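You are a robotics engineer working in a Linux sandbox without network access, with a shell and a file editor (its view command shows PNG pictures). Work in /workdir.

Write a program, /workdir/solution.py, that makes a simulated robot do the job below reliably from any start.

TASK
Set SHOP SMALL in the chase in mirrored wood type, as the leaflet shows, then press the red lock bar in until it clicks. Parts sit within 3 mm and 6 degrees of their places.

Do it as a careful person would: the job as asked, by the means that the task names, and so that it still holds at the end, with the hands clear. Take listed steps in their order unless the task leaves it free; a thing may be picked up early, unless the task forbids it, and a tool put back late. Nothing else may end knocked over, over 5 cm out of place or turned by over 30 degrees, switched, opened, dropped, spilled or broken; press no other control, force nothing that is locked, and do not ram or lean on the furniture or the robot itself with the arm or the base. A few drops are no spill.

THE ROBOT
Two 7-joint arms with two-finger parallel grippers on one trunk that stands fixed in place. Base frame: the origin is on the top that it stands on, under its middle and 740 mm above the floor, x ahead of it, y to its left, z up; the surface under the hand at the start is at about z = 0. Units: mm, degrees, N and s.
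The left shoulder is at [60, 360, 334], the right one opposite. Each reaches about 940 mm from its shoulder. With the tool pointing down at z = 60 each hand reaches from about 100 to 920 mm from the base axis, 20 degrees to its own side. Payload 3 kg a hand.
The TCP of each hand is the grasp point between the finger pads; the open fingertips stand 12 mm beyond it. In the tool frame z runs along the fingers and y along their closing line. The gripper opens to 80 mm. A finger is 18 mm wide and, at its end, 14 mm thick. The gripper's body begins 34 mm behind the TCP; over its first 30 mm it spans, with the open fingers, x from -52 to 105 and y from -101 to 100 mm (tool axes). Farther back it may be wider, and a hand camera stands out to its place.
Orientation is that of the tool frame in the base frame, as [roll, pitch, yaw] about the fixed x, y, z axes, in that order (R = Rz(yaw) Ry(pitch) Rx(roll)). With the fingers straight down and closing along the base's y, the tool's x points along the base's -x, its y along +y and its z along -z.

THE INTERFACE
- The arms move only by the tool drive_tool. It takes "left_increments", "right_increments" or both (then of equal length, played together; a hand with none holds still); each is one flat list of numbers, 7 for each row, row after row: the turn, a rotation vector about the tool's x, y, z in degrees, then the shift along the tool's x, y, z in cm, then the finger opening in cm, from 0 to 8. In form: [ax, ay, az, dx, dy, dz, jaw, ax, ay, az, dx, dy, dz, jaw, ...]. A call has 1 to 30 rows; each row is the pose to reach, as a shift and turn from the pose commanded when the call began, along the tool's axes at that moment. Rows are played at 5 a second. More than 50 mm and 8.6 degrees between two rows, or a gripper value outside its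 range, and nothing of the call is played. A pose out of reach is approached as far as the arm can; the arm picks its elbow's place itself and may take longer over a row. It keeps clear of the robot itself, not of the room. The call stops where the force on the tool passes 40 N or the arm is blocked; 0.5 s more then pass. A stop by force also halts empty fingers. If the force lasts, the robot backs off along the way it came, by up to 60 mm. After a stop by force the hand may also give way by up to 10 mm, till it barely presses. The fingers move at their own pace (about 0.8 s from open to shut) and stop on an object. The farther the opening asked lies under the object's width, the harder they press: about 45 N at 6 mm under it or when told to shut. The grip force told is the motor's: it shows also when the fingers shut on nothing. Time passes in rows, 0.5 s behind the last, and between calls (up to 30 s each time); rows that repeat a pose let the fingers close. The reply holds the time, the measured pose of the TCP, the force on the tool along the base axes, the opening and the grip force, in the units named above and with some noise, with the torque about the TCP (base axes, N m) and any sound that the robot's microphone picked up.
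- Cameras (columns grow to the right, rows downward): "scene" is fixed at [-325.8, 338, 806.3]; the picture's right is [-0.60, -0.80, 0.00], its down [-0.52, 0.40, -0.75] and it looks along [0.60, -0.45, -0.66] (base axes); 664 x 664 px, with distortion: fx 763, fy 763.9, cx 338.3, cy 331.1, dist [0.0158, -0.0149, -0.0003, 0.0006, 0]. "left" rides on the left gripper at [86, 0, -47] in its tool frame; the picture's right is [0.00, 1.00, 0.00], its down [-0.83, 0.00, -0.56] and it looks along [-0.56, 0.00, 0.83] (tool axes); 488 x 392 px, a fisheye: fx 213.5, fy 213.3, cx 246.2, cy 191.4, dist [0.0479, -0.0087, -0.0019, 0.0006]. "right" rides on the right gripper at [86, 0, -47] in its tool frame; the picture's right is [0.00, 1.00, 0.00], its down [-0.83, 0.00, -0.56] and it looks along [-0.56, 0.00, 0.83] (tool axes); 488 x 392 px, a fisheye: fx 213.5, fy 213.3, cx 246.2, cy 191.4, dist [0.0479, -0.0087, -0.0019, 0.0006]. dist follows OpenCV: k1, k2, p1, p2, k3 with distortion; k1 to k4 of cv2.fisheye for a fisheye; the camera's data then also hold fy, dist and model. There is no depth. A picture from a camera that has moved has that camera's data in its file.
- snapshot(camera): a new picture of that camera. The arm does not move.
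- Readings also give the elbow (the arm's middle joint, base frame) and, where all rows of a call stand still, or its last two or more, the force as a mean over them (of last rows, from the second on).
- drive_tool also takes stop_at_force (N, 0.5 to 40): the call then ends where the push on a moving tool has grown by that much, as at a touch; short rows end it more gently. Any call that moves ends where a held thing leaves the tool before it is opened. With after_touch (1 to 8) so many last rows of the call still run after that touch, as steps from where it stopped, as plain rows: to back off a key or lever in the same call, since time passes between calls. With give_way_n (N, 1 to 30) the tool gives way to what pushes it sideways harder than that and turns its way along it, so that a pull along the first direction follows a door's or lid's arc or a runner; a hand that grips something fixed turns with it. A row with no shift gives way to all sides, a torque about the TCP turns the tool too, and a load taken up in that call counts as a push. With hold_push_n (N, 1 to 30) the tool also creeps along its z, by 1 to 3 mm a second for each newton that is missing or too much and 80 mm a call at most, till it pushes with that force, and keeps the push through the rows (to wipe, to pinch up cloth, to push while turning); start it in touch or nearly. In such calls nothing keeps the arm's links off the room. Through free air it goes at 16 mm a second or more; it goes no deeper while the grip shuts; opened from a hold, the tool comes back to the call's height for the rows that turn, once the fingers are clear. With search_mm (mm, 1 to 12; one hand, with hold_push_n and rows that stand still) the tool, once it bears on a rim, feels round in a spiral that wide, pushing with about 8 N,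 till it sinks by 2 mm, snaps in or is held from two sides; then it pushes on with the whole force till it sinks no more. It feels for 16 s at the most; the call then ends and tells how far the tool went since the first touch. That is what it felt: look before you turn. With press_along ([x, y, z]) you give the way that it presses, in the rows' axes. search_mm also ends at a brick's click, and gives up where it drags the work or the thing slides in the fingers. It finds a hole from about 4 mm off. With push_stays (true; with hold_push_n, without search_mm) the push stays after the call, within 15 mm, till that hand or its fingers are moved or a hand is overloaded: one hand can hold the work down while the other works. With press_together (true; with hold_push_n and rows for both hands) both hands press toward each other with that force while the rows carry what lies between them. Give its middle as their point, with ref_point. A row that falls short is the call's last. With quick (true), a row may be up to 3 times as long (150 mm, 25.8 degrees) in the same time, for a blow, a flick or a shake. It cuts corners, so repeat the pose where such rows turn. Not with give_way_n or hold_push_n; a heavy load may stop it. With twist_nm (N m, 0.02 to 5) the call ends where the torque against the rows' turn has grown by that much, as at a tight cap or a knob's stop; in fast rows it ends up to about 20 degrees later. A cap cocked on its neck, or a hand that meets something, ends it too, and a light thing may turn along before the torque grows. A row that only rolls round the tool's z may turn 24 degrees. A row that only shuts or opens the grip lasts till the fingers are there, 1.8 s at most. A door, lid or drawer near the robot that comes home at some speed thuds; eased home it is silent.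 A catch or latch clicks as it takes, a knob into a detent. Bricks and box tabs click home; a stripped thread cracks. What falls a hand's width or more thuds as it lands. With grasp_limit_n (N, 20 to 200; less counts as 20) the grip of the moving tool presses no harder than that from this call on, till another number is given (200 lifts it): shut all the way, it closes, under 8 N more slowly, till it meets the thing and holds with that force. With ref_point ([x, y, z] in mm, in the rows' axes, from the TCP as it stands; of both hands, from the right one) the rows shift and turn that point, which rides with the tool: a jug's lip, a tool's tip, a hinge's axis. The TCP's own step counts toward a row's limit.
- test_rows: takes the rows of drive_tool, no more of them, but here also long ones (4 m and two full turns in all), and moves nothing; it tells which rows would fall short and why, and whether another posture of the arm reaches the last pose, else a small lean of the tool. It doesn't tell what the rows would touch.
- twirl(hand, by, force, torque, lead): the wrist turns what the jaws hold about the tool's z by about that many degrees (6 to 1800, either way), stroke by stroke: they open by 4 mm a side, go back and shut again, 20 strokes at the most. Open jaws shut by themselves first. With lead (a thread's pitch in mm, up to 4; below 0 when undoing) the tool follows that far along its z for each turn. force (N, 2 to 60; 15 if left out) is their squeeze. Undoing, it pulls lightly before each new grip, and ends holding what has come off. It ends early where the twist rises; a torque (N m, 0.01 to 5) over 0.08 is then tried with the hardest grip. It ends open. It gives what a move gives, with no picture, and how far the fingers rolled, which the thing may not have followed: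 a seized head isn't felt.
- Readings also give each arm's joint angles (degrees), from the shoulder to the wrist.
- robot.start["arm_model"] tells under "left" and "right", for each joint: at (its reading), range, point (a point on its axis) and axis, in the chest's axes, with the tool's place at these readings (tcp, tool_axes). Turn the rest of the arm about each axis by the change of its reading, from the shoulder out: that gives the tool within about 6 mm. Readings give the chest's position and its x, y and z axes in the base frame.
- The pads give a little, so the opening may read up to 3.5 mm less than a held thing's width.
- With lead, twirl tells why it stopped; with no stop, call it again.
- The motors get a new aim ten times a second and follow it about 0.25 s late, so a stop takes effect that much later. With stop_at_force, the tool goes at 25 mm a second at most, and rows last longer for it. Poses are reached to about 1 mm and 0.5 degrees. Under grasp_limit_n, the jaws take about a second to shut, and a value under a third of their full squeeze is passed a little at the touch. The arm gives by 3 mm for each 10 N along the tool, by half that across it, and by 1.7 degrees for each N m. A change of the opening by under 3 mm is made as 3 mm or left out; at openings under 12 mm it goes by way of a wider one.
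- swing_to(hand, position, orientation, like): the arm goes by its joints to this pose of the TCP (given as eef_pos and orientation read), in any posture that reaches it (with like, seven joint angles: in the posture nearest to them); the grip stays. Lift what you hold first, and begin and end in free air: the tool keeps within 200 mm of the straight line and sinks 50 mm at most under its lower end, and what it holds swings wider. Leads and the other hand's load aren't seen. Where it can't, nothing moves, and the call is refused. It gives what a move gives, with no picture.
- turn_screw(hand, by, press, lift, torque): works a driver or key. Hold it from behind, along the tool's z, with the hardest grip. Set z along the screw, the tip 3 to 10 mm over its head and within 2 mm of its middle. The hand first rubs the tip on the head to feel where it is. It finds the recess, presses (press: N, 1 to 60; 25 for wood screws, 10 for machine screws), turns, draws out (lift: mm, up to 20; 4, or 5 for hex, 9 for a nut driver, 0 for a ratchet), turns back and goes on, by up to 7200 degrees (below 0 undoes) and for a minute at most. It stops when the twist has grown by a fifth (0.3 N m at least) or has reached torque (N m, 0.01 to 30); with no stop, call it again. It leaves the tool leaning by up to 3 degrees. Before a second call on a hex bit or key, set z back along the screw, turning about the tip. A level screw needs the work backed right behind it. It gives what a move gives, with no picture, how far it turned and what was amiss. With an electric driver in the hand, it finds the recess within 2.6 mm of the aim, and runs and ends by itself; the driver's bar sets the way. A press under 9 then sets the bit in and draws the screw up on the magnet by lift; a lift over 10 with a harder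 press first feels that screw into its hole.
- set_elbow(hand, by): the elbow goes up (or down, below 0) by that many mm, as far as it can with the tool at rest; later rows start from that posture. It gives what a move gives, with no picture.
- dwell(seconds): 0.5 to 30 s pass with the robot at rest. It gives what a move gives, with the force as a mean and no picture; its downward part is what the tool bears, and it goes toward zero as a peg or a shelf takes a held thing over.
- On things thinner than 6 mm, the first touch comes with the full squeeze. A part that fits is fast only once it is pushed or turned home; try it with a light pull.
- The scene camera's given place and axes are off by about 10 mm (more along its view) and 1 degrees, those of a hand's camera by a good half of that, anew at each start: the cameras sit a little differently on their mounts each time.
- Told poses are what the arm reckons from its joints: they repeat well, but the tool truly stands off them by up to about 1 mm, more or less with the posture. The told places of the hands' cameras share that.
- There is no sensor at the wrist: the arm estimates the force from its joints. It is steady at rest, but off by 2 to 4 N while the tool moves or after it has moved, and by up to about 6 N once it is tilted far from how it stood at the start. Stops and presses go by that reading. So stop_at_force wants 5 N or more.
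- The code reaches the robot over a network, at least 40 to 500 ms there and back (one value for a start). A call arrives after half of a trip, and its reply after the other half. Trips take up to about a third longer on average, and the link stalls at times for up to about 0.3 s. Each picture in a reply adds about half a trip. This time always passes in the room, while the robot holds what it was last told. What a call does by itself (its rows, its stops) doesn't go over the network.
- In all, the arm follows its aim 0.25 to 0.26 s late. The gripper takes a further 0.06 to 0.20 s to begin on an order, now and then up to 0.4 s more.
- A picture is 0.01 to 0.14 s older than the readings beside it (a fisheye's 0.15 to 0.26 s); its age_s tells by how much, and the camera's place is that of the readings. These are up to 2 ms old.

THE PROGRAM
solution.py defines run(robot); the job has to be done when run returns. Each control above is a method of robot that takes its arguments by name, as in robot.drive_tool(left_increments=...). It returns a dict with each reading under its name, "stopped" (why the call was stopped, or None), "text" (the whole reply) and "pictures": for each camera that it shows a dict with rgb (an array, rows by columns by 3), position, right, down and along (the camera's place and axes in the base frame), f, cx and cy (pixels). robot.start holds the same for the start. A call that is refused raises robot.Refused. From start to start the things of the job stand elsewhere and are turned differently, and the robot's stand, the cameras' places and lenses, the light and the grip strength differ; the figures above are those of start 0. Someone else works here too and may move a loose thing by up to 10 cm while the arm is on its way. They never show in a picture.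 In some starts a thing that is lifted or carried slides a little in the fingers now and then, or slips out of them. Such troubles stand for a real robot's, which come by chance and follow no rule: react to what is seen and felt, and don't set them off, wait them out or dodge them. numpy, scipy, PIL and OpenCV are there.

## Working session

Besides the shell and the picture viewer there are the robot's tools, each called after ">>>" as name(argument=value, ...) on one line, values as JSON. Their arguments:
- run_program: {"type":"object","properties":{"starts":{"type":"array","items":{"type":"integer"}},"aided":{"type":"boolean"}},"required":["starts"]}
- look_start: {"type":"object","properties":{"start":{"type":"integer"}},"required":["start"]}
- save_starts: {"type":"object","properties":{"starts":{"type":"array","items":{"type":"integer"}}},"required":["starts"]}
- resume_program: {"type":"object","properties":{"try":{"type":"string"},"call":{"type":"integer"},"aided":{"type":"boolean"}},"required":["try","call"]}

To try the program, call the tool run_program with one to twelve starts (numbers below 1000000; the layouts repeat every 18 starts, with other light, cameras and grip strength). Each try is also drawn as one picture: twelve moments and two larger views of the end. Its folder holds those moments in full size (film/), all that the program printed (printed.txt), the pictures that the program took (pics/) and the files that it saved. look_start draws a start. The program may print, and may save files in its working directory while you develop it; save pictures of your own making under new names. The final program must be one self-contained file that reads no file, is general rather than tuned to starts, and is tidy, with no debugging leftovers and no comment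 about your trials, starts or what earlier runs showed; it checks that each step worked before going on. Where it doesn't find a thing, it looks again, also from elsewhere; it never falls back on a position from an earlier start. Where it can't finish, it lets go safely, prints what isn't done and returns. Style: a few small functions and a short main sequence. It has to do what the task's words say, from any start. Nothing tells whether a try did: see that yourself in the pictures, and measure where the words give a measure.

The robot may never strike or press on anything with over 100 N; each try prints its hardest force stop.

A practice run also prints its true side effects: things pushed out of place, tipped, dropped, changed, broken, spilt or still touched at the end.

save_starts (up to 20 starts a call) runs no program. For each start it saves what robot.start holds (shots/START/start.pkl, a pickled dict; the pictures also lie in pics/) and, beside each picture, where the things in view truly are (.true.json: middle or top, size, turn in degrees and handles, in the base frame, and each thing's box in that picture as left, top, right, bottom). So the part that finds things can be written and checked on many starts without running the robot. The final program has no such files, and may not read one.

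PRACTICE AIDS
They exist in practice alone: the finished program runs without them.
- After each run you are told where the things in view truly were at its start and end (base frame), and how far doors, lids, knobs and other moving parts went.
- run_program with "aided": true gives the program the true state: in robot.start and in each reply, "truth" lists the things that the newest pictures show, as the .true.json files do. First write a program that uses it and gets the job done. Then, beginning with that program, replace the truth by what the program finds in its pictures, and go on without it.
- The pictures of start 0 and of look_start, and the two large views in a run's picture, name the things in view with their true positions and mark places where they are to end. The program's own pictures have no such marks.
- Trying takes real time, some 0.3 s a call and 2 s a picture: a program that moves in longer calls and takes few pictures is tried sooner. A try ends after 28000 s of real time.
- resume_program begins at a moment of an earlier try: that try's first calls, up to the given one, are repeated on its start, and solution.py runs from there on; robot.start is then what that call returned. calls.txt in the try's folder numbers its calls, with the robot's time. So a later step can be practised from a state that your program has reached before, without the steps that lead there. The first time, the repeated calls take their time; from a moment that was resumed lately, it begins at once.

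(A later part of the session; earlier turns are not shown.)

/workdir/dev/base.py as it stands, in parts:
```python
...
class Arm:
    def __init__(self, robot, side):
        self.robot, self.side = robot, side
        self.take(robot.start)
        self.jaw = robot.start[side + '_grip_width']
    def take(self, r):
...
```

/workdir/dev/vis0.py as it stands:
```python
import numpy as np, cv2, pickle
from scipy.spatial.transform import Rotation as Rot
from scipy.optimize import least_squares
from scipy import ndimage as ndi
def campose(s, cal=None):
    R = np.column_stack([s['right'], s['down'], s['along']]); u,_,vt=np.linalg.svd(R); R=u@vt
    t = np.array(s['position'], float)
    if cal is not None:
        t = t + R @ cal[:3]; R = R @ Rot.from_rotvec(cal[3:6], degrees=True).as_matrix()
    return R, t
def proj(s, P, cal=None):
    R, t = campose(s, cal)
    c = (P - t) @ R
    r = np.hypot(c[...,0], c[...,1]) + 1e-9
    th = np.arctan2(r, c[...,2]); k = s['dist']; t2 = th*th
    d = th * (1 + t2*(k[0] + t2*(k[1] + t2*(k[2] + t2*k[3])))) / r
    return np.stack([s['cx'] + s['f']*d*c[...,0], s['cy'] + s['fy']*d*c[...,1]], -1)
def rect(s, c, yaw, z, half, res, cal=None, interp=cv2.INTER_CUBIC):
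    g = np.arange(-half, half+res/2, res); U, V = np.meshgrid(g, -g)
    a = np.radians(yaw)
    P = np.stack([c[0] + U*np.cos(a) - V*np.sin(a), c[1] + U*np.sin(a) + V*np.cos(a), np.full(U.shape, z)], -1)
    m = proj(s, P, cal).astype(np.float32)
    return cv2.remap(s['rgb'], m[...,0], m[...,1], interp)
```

```bash
cd /workdir; sed -i "s/self.jaw = robot.start\[side + '_grip_width'\]/self.jaw = min(80., robot.start[side + '_grip_width'])/" dev/base.py; cat dev/base.py dev/kin0.py dev/e3.py > solution.py
```

```text
(no output)
```

>>> run_program(starts=[9], aided=true)

```text
start 9: the program ran to its end; ended at 150 s after 62 calls; force stops 2, the hardest at 65 N; side effects: none; picture: runs/006_start9/film.png
truly, at the start (base frame, mm): type letter s middle [223.0, 225.0, 12.0], turned 41.0 degrees; type letter h middle [342.0, 140.0, 12.0], turned -112.0 degrees; type letter o middle [192.0, 315.0, 12.0], turned 133.0 degrees; type letter p middle [420.0, 183.0, 12.0], turned 133.0 degrees; type letter s middle [138.0, 78.0, 12.0], turned -16.0 degrees; type letter m middle [571.0, 209.0, 12.0], turned -103.0 degrees; type letter a middle [294.0, 366.0, 12.0], turned 157.0 degrees; type letter l middle [260.0, 92.0, 12.0], turned 46.0 degrees; type letter l middle [381.0, 333.0, 12.0], turned 109.0 degrees; spacing block middle [278.0, -236.0, 9.0], turned 2.0 degrees; spacing strip middle [432.0, -143.0, 9.0], turned 89.0 degrees; lock bar middle [191.0, -183.0, 10.0], turned -116.0 degrees; type setting leaflet middle [601.0, -48.0, 133.0], turned -89.0 degrees
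truly, at the end (base frame, mm): type letter s middle [223.0, 225.0, 12.0], turned 41.0 degrees; type letter h middle [342.0, 140.0, 12.0], turned -112.0 degrees; type letter o middle [192.0, 315.0, 12.0], turned 133.0 degrees; type letter p middle [420.0, 183.0, 12.0], turned 133.0 degrees; type letter s middle [138.0, 78.0, 12.0], turned -16.0 degrees; type letter m middle [571.0, 209.0, 12.0], turned -103.0 degrees; type letter a middle [294.0, 366.0, 12.0], turned 157.0 degrees; type letter l middle [260.0, 92.0, 12.0], turned 46.0 degrees; type letter l middle [381.0, 333.0, 12.0], turned 109.0 degrees; spacing block middle [278.0, -236.0, 9.0], turned 2.0 degrees; spacing strip middle [432.0, -143.0, 9.0], turned 89.0 degrees; lock bar middle [191.0, -183.0, 10.0], turned -116.0 degrees; type setting leaflet middle [601.0, -48.0, 133.0], turned -89.0 degrees
-193.1] [-2.0, 2.2, -0.4] ['stops so far: 1, the hardest at 40 N']
touch 70 105.2 stopped in row 2 (right hand): the force on the tool changed by as much as was asked; the commanded pose now lies on the row's line, as far along as the tool got [ 450.4 -480.5   78.7] [   1.6   18.9    1.6  155.2 -114.5   67.5 -186.1] [-2.5, 0.5, 0.0] ['stops so far: 2, the hardest at 65 N']
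swing [ -5.8   3.7   0.  157.6   0.   18.7  -5.8] 0.0 111.9 None [ 450.4 -399.9  100.4] [ -4.6   3.6  -1.2 157.6   0.3  18.8  -6.1] [-0.1, 0.5, -0.3] ['stops so far: 2, the hardest at 65 N']
drive 115.2 None [ 379.3 -150.   100. ] [ 13.4   2.6  19.3 159.3  -3.2  18.3 -54.3] [-1.3, -0.7, 0.5] ['stops so far: 2, the hardest at 65 N']
drive 118.5 None [ 380.3 -150.3   99.8] [ 18.3   2.6  14.5 159.4  -1.3  17.9  34. ] [-0.8, 1.2, -0.1] ['stops so far: 2, the hardest at 65 N']
drive 122.2 None [ 379.8 -149.4   99.6] [ 72.9   3.4 -38.  159.1   6.1  18.5 119.2] [-1.0, 0.0, 0.1] ['stops so far: 2, the hardest at 65 N']
drive 124.8 None [249.2  99.6 100.2] [ 86.4  16.7 -17.4 137.8  10.9  26.5 105. ] [-0.5, 0.7, 0.5] ['stops so far: 2, the hardest at 65 N']
drive 128.8 None [250.9 300.1 100.9] [ 55.   43.3  22.1  93.4 -20.2  47.4  40.4] [-1.2, -0.3, -0.8] ['stops so far: 2, the hardest at 65 N']
drive 133.4 None [ 400.3 -400.1   98.2] [ -0.3  -2.   -6.7 166.4  -0.6  15.5  -6.7] [-2.1, 0.2, 0.8] ['stops so far: 2, the hardest at 65 N']
refused [-40.6 -96.    0.  171.   -0.   81.1 -85.6] it found no way there; nothing moved
every row is in reach
drive 138.2 None [ 284.2 -446.3   64. ] [-87.3 -36.8  98.  173.8  89.8  36.6 -76.9] [-0.4, 0.0, -0.2] ['right hand out of reach, approached as far as the arm can: row 4 (row 4: joint 4 at its end (1 is at the shoulder); short by 19.0 mm and 0.0 degrees)', 'stops so far: 2, the hardest at 65 N']
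drive 139.9 None [ 284.3 -446.7   63.1] [-88.  -36.8  98.6 173.6  90.1  36.5 -77.2] [0.2, 0.5, -0.1] ['right hand out of reach, approached as far as the arm can: row 1 (row 1: joint 4 at its end (1 is at the shoulder); short by 30.0 mm and 0.0 degrees)', 'stops so far: 2, the hardest at 65 N']
swing [ 33.3   6.7   0.  158.8   0.   14.5 -56.7] 0.0 144.4 None [ 379.9 -150.3   79.8] [ 32.4   6.7   0.7 158.9  -0.6  14.2 -56.1] [-1.0, 0.6, 1.0] ['stops so far: 2, the hardest at 65 N']
swing [ 33.3   6.8   0.  158.8   0.1  14.5 116. ] 25.1 149.5 None [ 380.  -150.2   80. ] [ 51.8   7.1 -16.7 158.7   7.3  14.8 118.3] [-1.6, 1.5, 0.5] ['stops so far: 2, the hardest at 65 N']
```

```bash
cd /workdir; head -c 4500 runs/006_start9/printed.txt | sed 's/the force on the tool changed by as much as was asked; the commanded pose now lies on the row.s line, as far along as the tool got/FORCE/'; python3 -c "
import pickle,cv2,numpy as np
S=pickle.load(open('runs/006_start9/shots.pkl','rb'))
ims=[cv2.resize(s['rgb'],None,fx=1.5,fy=1.5,interpolation=cv2.INTER_CUBIC)[::-1,::-1] for s in S[:2]]
cv2.imwrite('/tmp/m1.png',np.hstack(ims)[...,::-1])
"
```

```text
swing [  5.9 -48.8   0.  160.8  -0.   68.    5.9] 0.0 4.0 None [349.3 329.6 329.8] [  5.6 -49.1   0.4 161.    0.2  68.    5.9] [-0.2, 0.2, 0.2] []
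t: 4.0
left_eef_pos: [349.3, 329.6, 329.8]
left_orientation: .1
right_joint angles: [22.2, 6.8, 5.9, 116.2, -0.8, 57.1, 28.4]
right_elbow: [167.0, -306.8, 638.0]
chest position: [-0.1, -0.2, 334.0]
chest axes: [[1.0, 0.0, 0.0], [0.0, 1.0, 0.0], [0.0, 0.0, 1.0]]
swing [ -6.7 -35.3   0.  157.2  -0.   58.1  -6.7] 0.0 6.4 None [ 399.5 -399.9  299.5] [ -6.2 -35.4  -0.4 157.2  -0.3  58.2  -6.6] [0.2, 0.1, -0.3] []
swing [  45.6  -11.8    0.   152.1  104.6   38.8 -134.6] 0.0 10.5 None [350.3  20.3 260. ] [  41.9  -11.8    3.5  152.1  104.4   39.5 -134.2] [1.3, -0.6, -0.7] []
swing [  5.9 -48.8   0.  160.8  -0.   68.   95.9] 0.0 15.6 None [350.  329.8 329.8] [  4.5 -48.8   1.4 160.8   1.   68.1  94.9] [0.7, 1.2, 0.5] []
swing [ -6.7 -35.3   0.  157.2  -0.   58.1  -6.7] 0.0 21.6 None [ 399.9 -400.1  300.2] [ -6.6 -35.2  -0.2 157.    0.1  58.4  -6.9] [-1.4, 0.5, -0.4] []
swing [-83.7 -31.1   0.  154.1  -0.   56.9   6.4] 0.0 25.1 None [100.  720.  299.9] [-81.6 -31.2  -2.1 154.2  -1.1  56.9   7.2] [0.8, 1.4, 0.5] []
swing [-17.1   0.    0.  154.9   0.   25.  -17.1] 0.0 27.2 None [ 450.2 -480.4  130.2] [-15.4   0.1  -1.7 154.6   0.5  25.6 -17.7] [-0.8, -0.5, -0.2] []
touch 0 33.0 stopped in row 18 (right hand): FORCE [ 450.3 -480.4   12.8] [-15.8  22.8  -1.  151.3   1.1   5.8 -17.9] [-1.6, 0.4, 0.2] []
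swing [-21.6   3.1   0.  148.5  29.7  39.9  43.5] 0.0 36.9 None [ 449.9 -480.   129.9] [-15.9   3.1  -5.8 148.6  30.6  40.   42.9] [-1.2, 0.7, 0.9] []
touch -20 42.6 stopped in row 18 (right hand): FORCE [ 449.7 -480.3   15.1] [-22.8  23.2   3.9 144.1  42.7  25.6  30.2] [-1.3, -1.2, -0.2] []
swing [-25.4   6.1   0.  144.6  36.4  49.5  35.6] 0.0 45.6 None [ 450.4 -479.5  129.9] [-22.9   6.1  -2.4 144.7  36.8  49.4  35.4] [0.0, -0.1, 0.1] []
touch -30 51.2 stopped in row 17 (right hand): FORCE [ 449.3 -480.5   15.7] [-25.6  25.    2.2 140.1  46.7  37.5  23.3] [-0.6, 0.4, 1.5] []
swing [-29.3  10.    0.  140.5  40.7  59.3  30. ] 0.0 54.1 None [ 449.6 -479.9  130.5] [-26.8   9.8  -2.5 140.6  40.9  59.2  29.7] [-0.2, 0.3, -0.5] []
touch -40 59.6 stopped in row 17 (right hand): FORCE [ 450.7 -480.2   15.7] [-28.9  28.2   1.2 135.7  48.2  48.8  19.6] [-1.4, -1.1, 2.8] []
swing [-19.3  -0.2   0.  155.8 -87.9  19.1 116. ] 29.8 64.7 None [ 449.9 -480.1  130.4] [-103.8  -24.7   88.6  161.8  -48.6   -2.9   98.5] [-1.0, 1.1, 0.7] []
touch 30 70.2 stopped in row 17 (right hand): the force on the tool passed its limit at 40 N (the readings are from after the stop); the commanded pose is now the measured one [ 449.7 -479.8   15. ] [-130.5  -49.   124.7  157.   -25.9  -24.3   95.1] [-1.7, 1.1, 0.6] ['stops so far: 1, the hardest at 40 N']
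swing [ -11.6    0.     0.   156.9 -106.3   33.4 -206. ] 21.3 79.8 None [ 449.9 -479.7  129.6] [-103.   -18.2   92.1  155.1 -105.4   17.3 -204.2] [-2.5, 0.8, -1.2] ['stops so far: 1, the hardest at 40 N']
touch 45 84.5 stopped in row 13 (right hand): FORCE [ 449.7 -480.    31.2] [-134.9  -34.4  129.9  145.  -124.7   16.8 -171.6] [-2.7, 1.3, 1.7] ['stops so far: 1, the hardest at 40 N']
swing [  -5.8    1.6    0.   158.4 -110.9   45.3 -203. ] 0.0 89.8 None [ 450.2 -479.9  130.1] [ -19.6    1.7   13.9  158.4 -110.7   45.9 -203.3] [-1.2, 2.1, -0.5] ['stops so far: 1, the hardest at 40 N']
touch 55 93.6 stopped in row 8 (right hand): FORCE [ 449.9 -479.8   50.7] [ -18.    18.8   12.9  153.3 -119.7   53.8 -191.5] [-0.7, 1.5, 1.1] ['stops so far: 1, the hardest at 40 N']
swing [  -1.8    3.8    0.   159.1 -112.2   54.2 -198. ] 0.0 96.5 None [ 449.8 -479.9  130. ] [  -2.     3.8    0.3  159.2 -112.2   54.4 -197.6] [-2.0, 1.3, -0.9] ['stops 
```

View /tmp/m1.png

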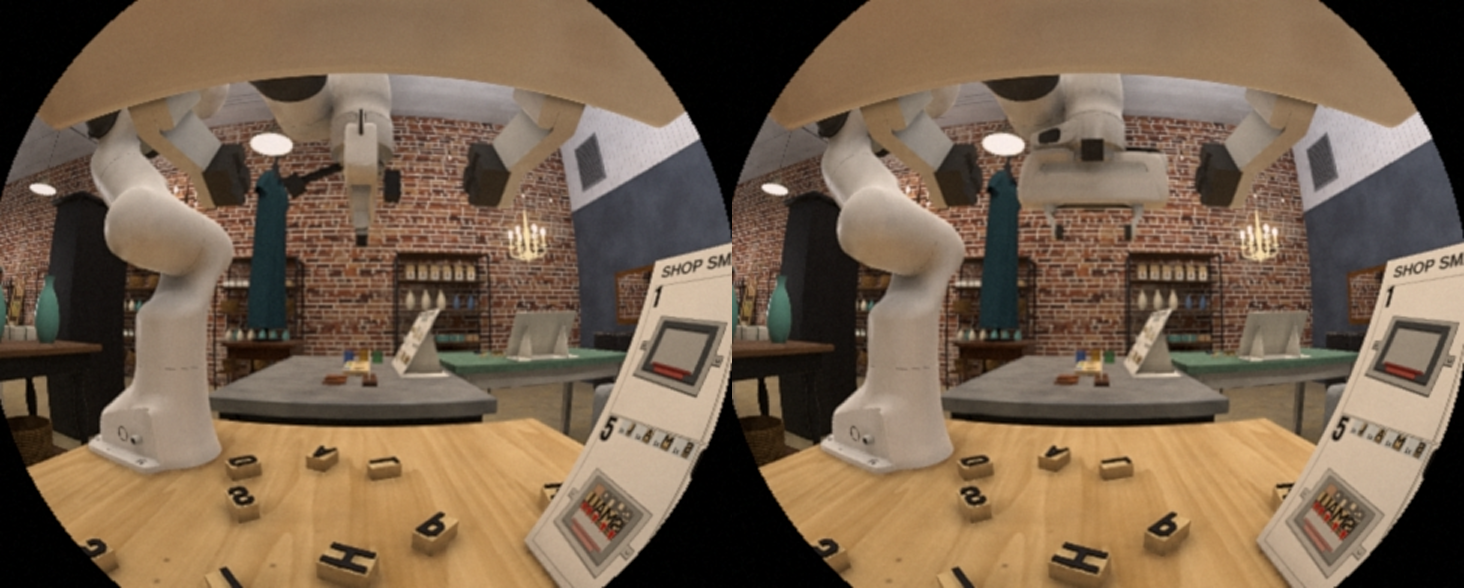

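```bash
cd /workdir; cat > /tmp/t.py <<'EOF'
import sys; sys.path.insert(0,'dev')
from vis0 import *
S=pickle.load(open('runs/003_start0/shots.pkl','rb')); cal=np.load('/tmp/calR.npy')
ims=[]
for i,z in ((11,20),(12,20),(13,16)):
    im=rect(S[i],(577,-453),119,z,75,.125,cal)[360:841].copy()
    for k in range(0,481,40): im[k,::4]=(0,200,255) if k!=240 else (255,255,0)
    for k in range(0,1201,40): im[::4,k]=(0,200,255) if k!=600 else (255,255,0)
    ims.append(im)
cv2.imwrite('/tmp/m0.png',np.vstack(ims)[...,::-1])
EOF
python3 /tmp/t.py
```

```text
(no output)
```

View /tmp/m0.png

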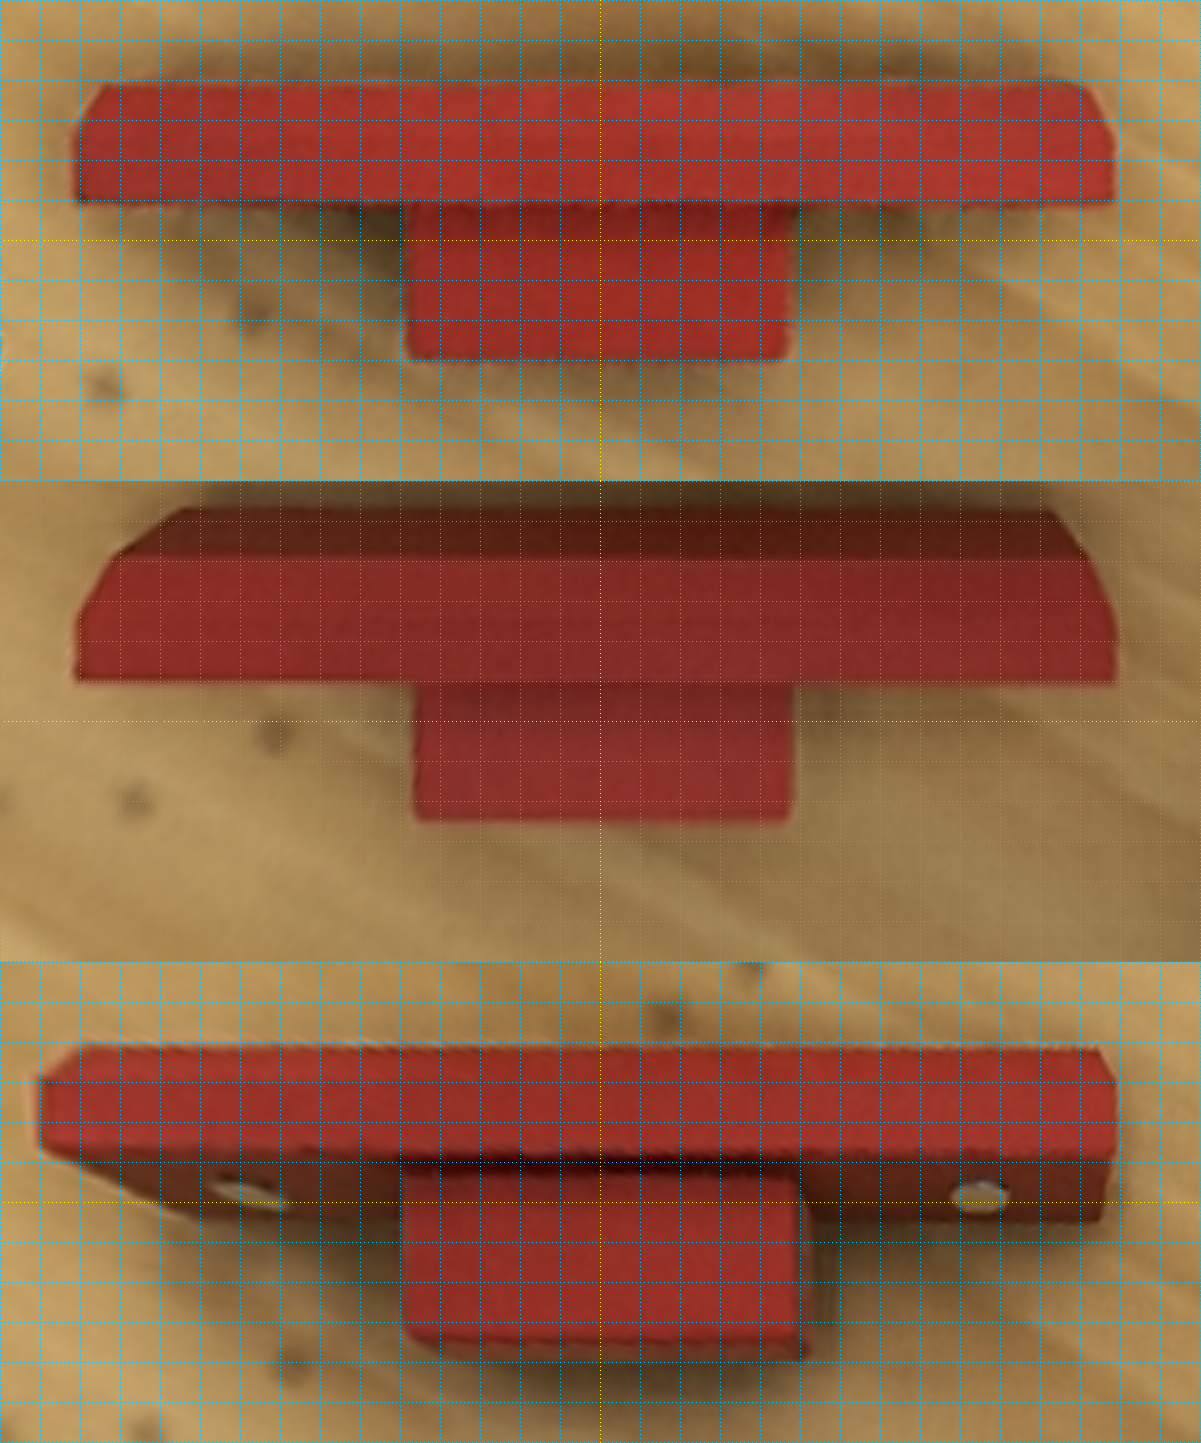

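```bash
cd /workdir; cat > /tmp/t.py <<'EOF'
import sys; sys.path.insert(0,'dev')
from vis0 import *
def ray(s,u,v):
    R,t=campose(s); d=R@[(u-s['cx'])/s['f'],(v-s['cy'])/s['fy'],1]; return t,d/np.linalg.norm(d)
def tri(L):
    A=0;b=0
    for t,d in L: M=np.eye(3)-np.outer(d,d); A=A+M; b=b+M@t
    p=np.linalg.solve(A,b); return p.round(0),[round(np.linalg.norm(np.cross(p-t,d))) for t,d in L]
sc=lambda i: pickle.load(open(f'shots/{i}/start.pkl','rb'))['pictures']['scene']
k=664/644
def m(i,x,y): j=i%9; return ray(sc(i),(x-644*(j%3))*k,(y-644*(j//3))*k)
print('tip',tri([m(0,337,473),m(1,1008,446),m(3,297,1098),m(4,983,997),m(6,374,1705),m(8,1710,1745),m(9,387,412),m(13,1060,1170),m(15,340,1716)]))
print('disc',tri([m(0,430,561),m(1,1118,521),m(3,260,1208),m(8,1792,1832),m(11,1540,458),m(15,432,1766),m(10,722,370)]))
print('pole',tri([m(0,381,523),m(1,1060,487),m(3,280,1152),m(8,1750,1788),m(15,382,1745),m(9,406,458)]))
ims=[]
for i in (0,1,3,11,12,15):
    s=sc(i); R,t=campose(s); im=cv2.resize(s['rgb'],None,fx=1,fy=1).copy()
    def P(p): c=(np.array(p,float)-t)@R; return (int(s['cx']+s['f']*c[0]/c[2]),int(s['cy']+s['fy']*c[1]/c[2]))
    def box(lo,hi,col):
        import itertools
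        C=list(itertools.product(*zip(lo,hi)))
        for a in C:
            for b in C:
                if sum(x!=y for x,y in zip(a,b))==1: cv2.line(im,P(a),P(b),col,1)
    box((-42,-42,0),(42,42,50),(255,0,0)); box((-90,-25,70),(55,25,100),(0,255,0)); box((-20,-20,100),(20,20,600),(0,255,255))
    for y in (-360,360): box((-95,y-95,0),(132,y+95,20),(255,0,255)); box((-5,y-65,20),(125,y+65,333),(0,0,255))
    ims.append(cv2.resize(im,(560,560),interpolation=cv2.INTER_AREA))
cv2.imwrite('/tmp/m0.png',np.vstack([np.hstack(ims[:3]),np.hstack(ims[3:])])[...,::-1])
EOF
python3 /tmp/t.py
```

```text
tip (array([ 74.,   4., 124.]), [15, 9, 13, 8, 12, 24, 9, 15, 10])
disc (array([-75.,  -3., 126.]), [16, 6, 5, 19, 10, 15, 17])
pole (array([  3.,   0., 106.]), [12, 7, 10, 25, 12, 13])
```

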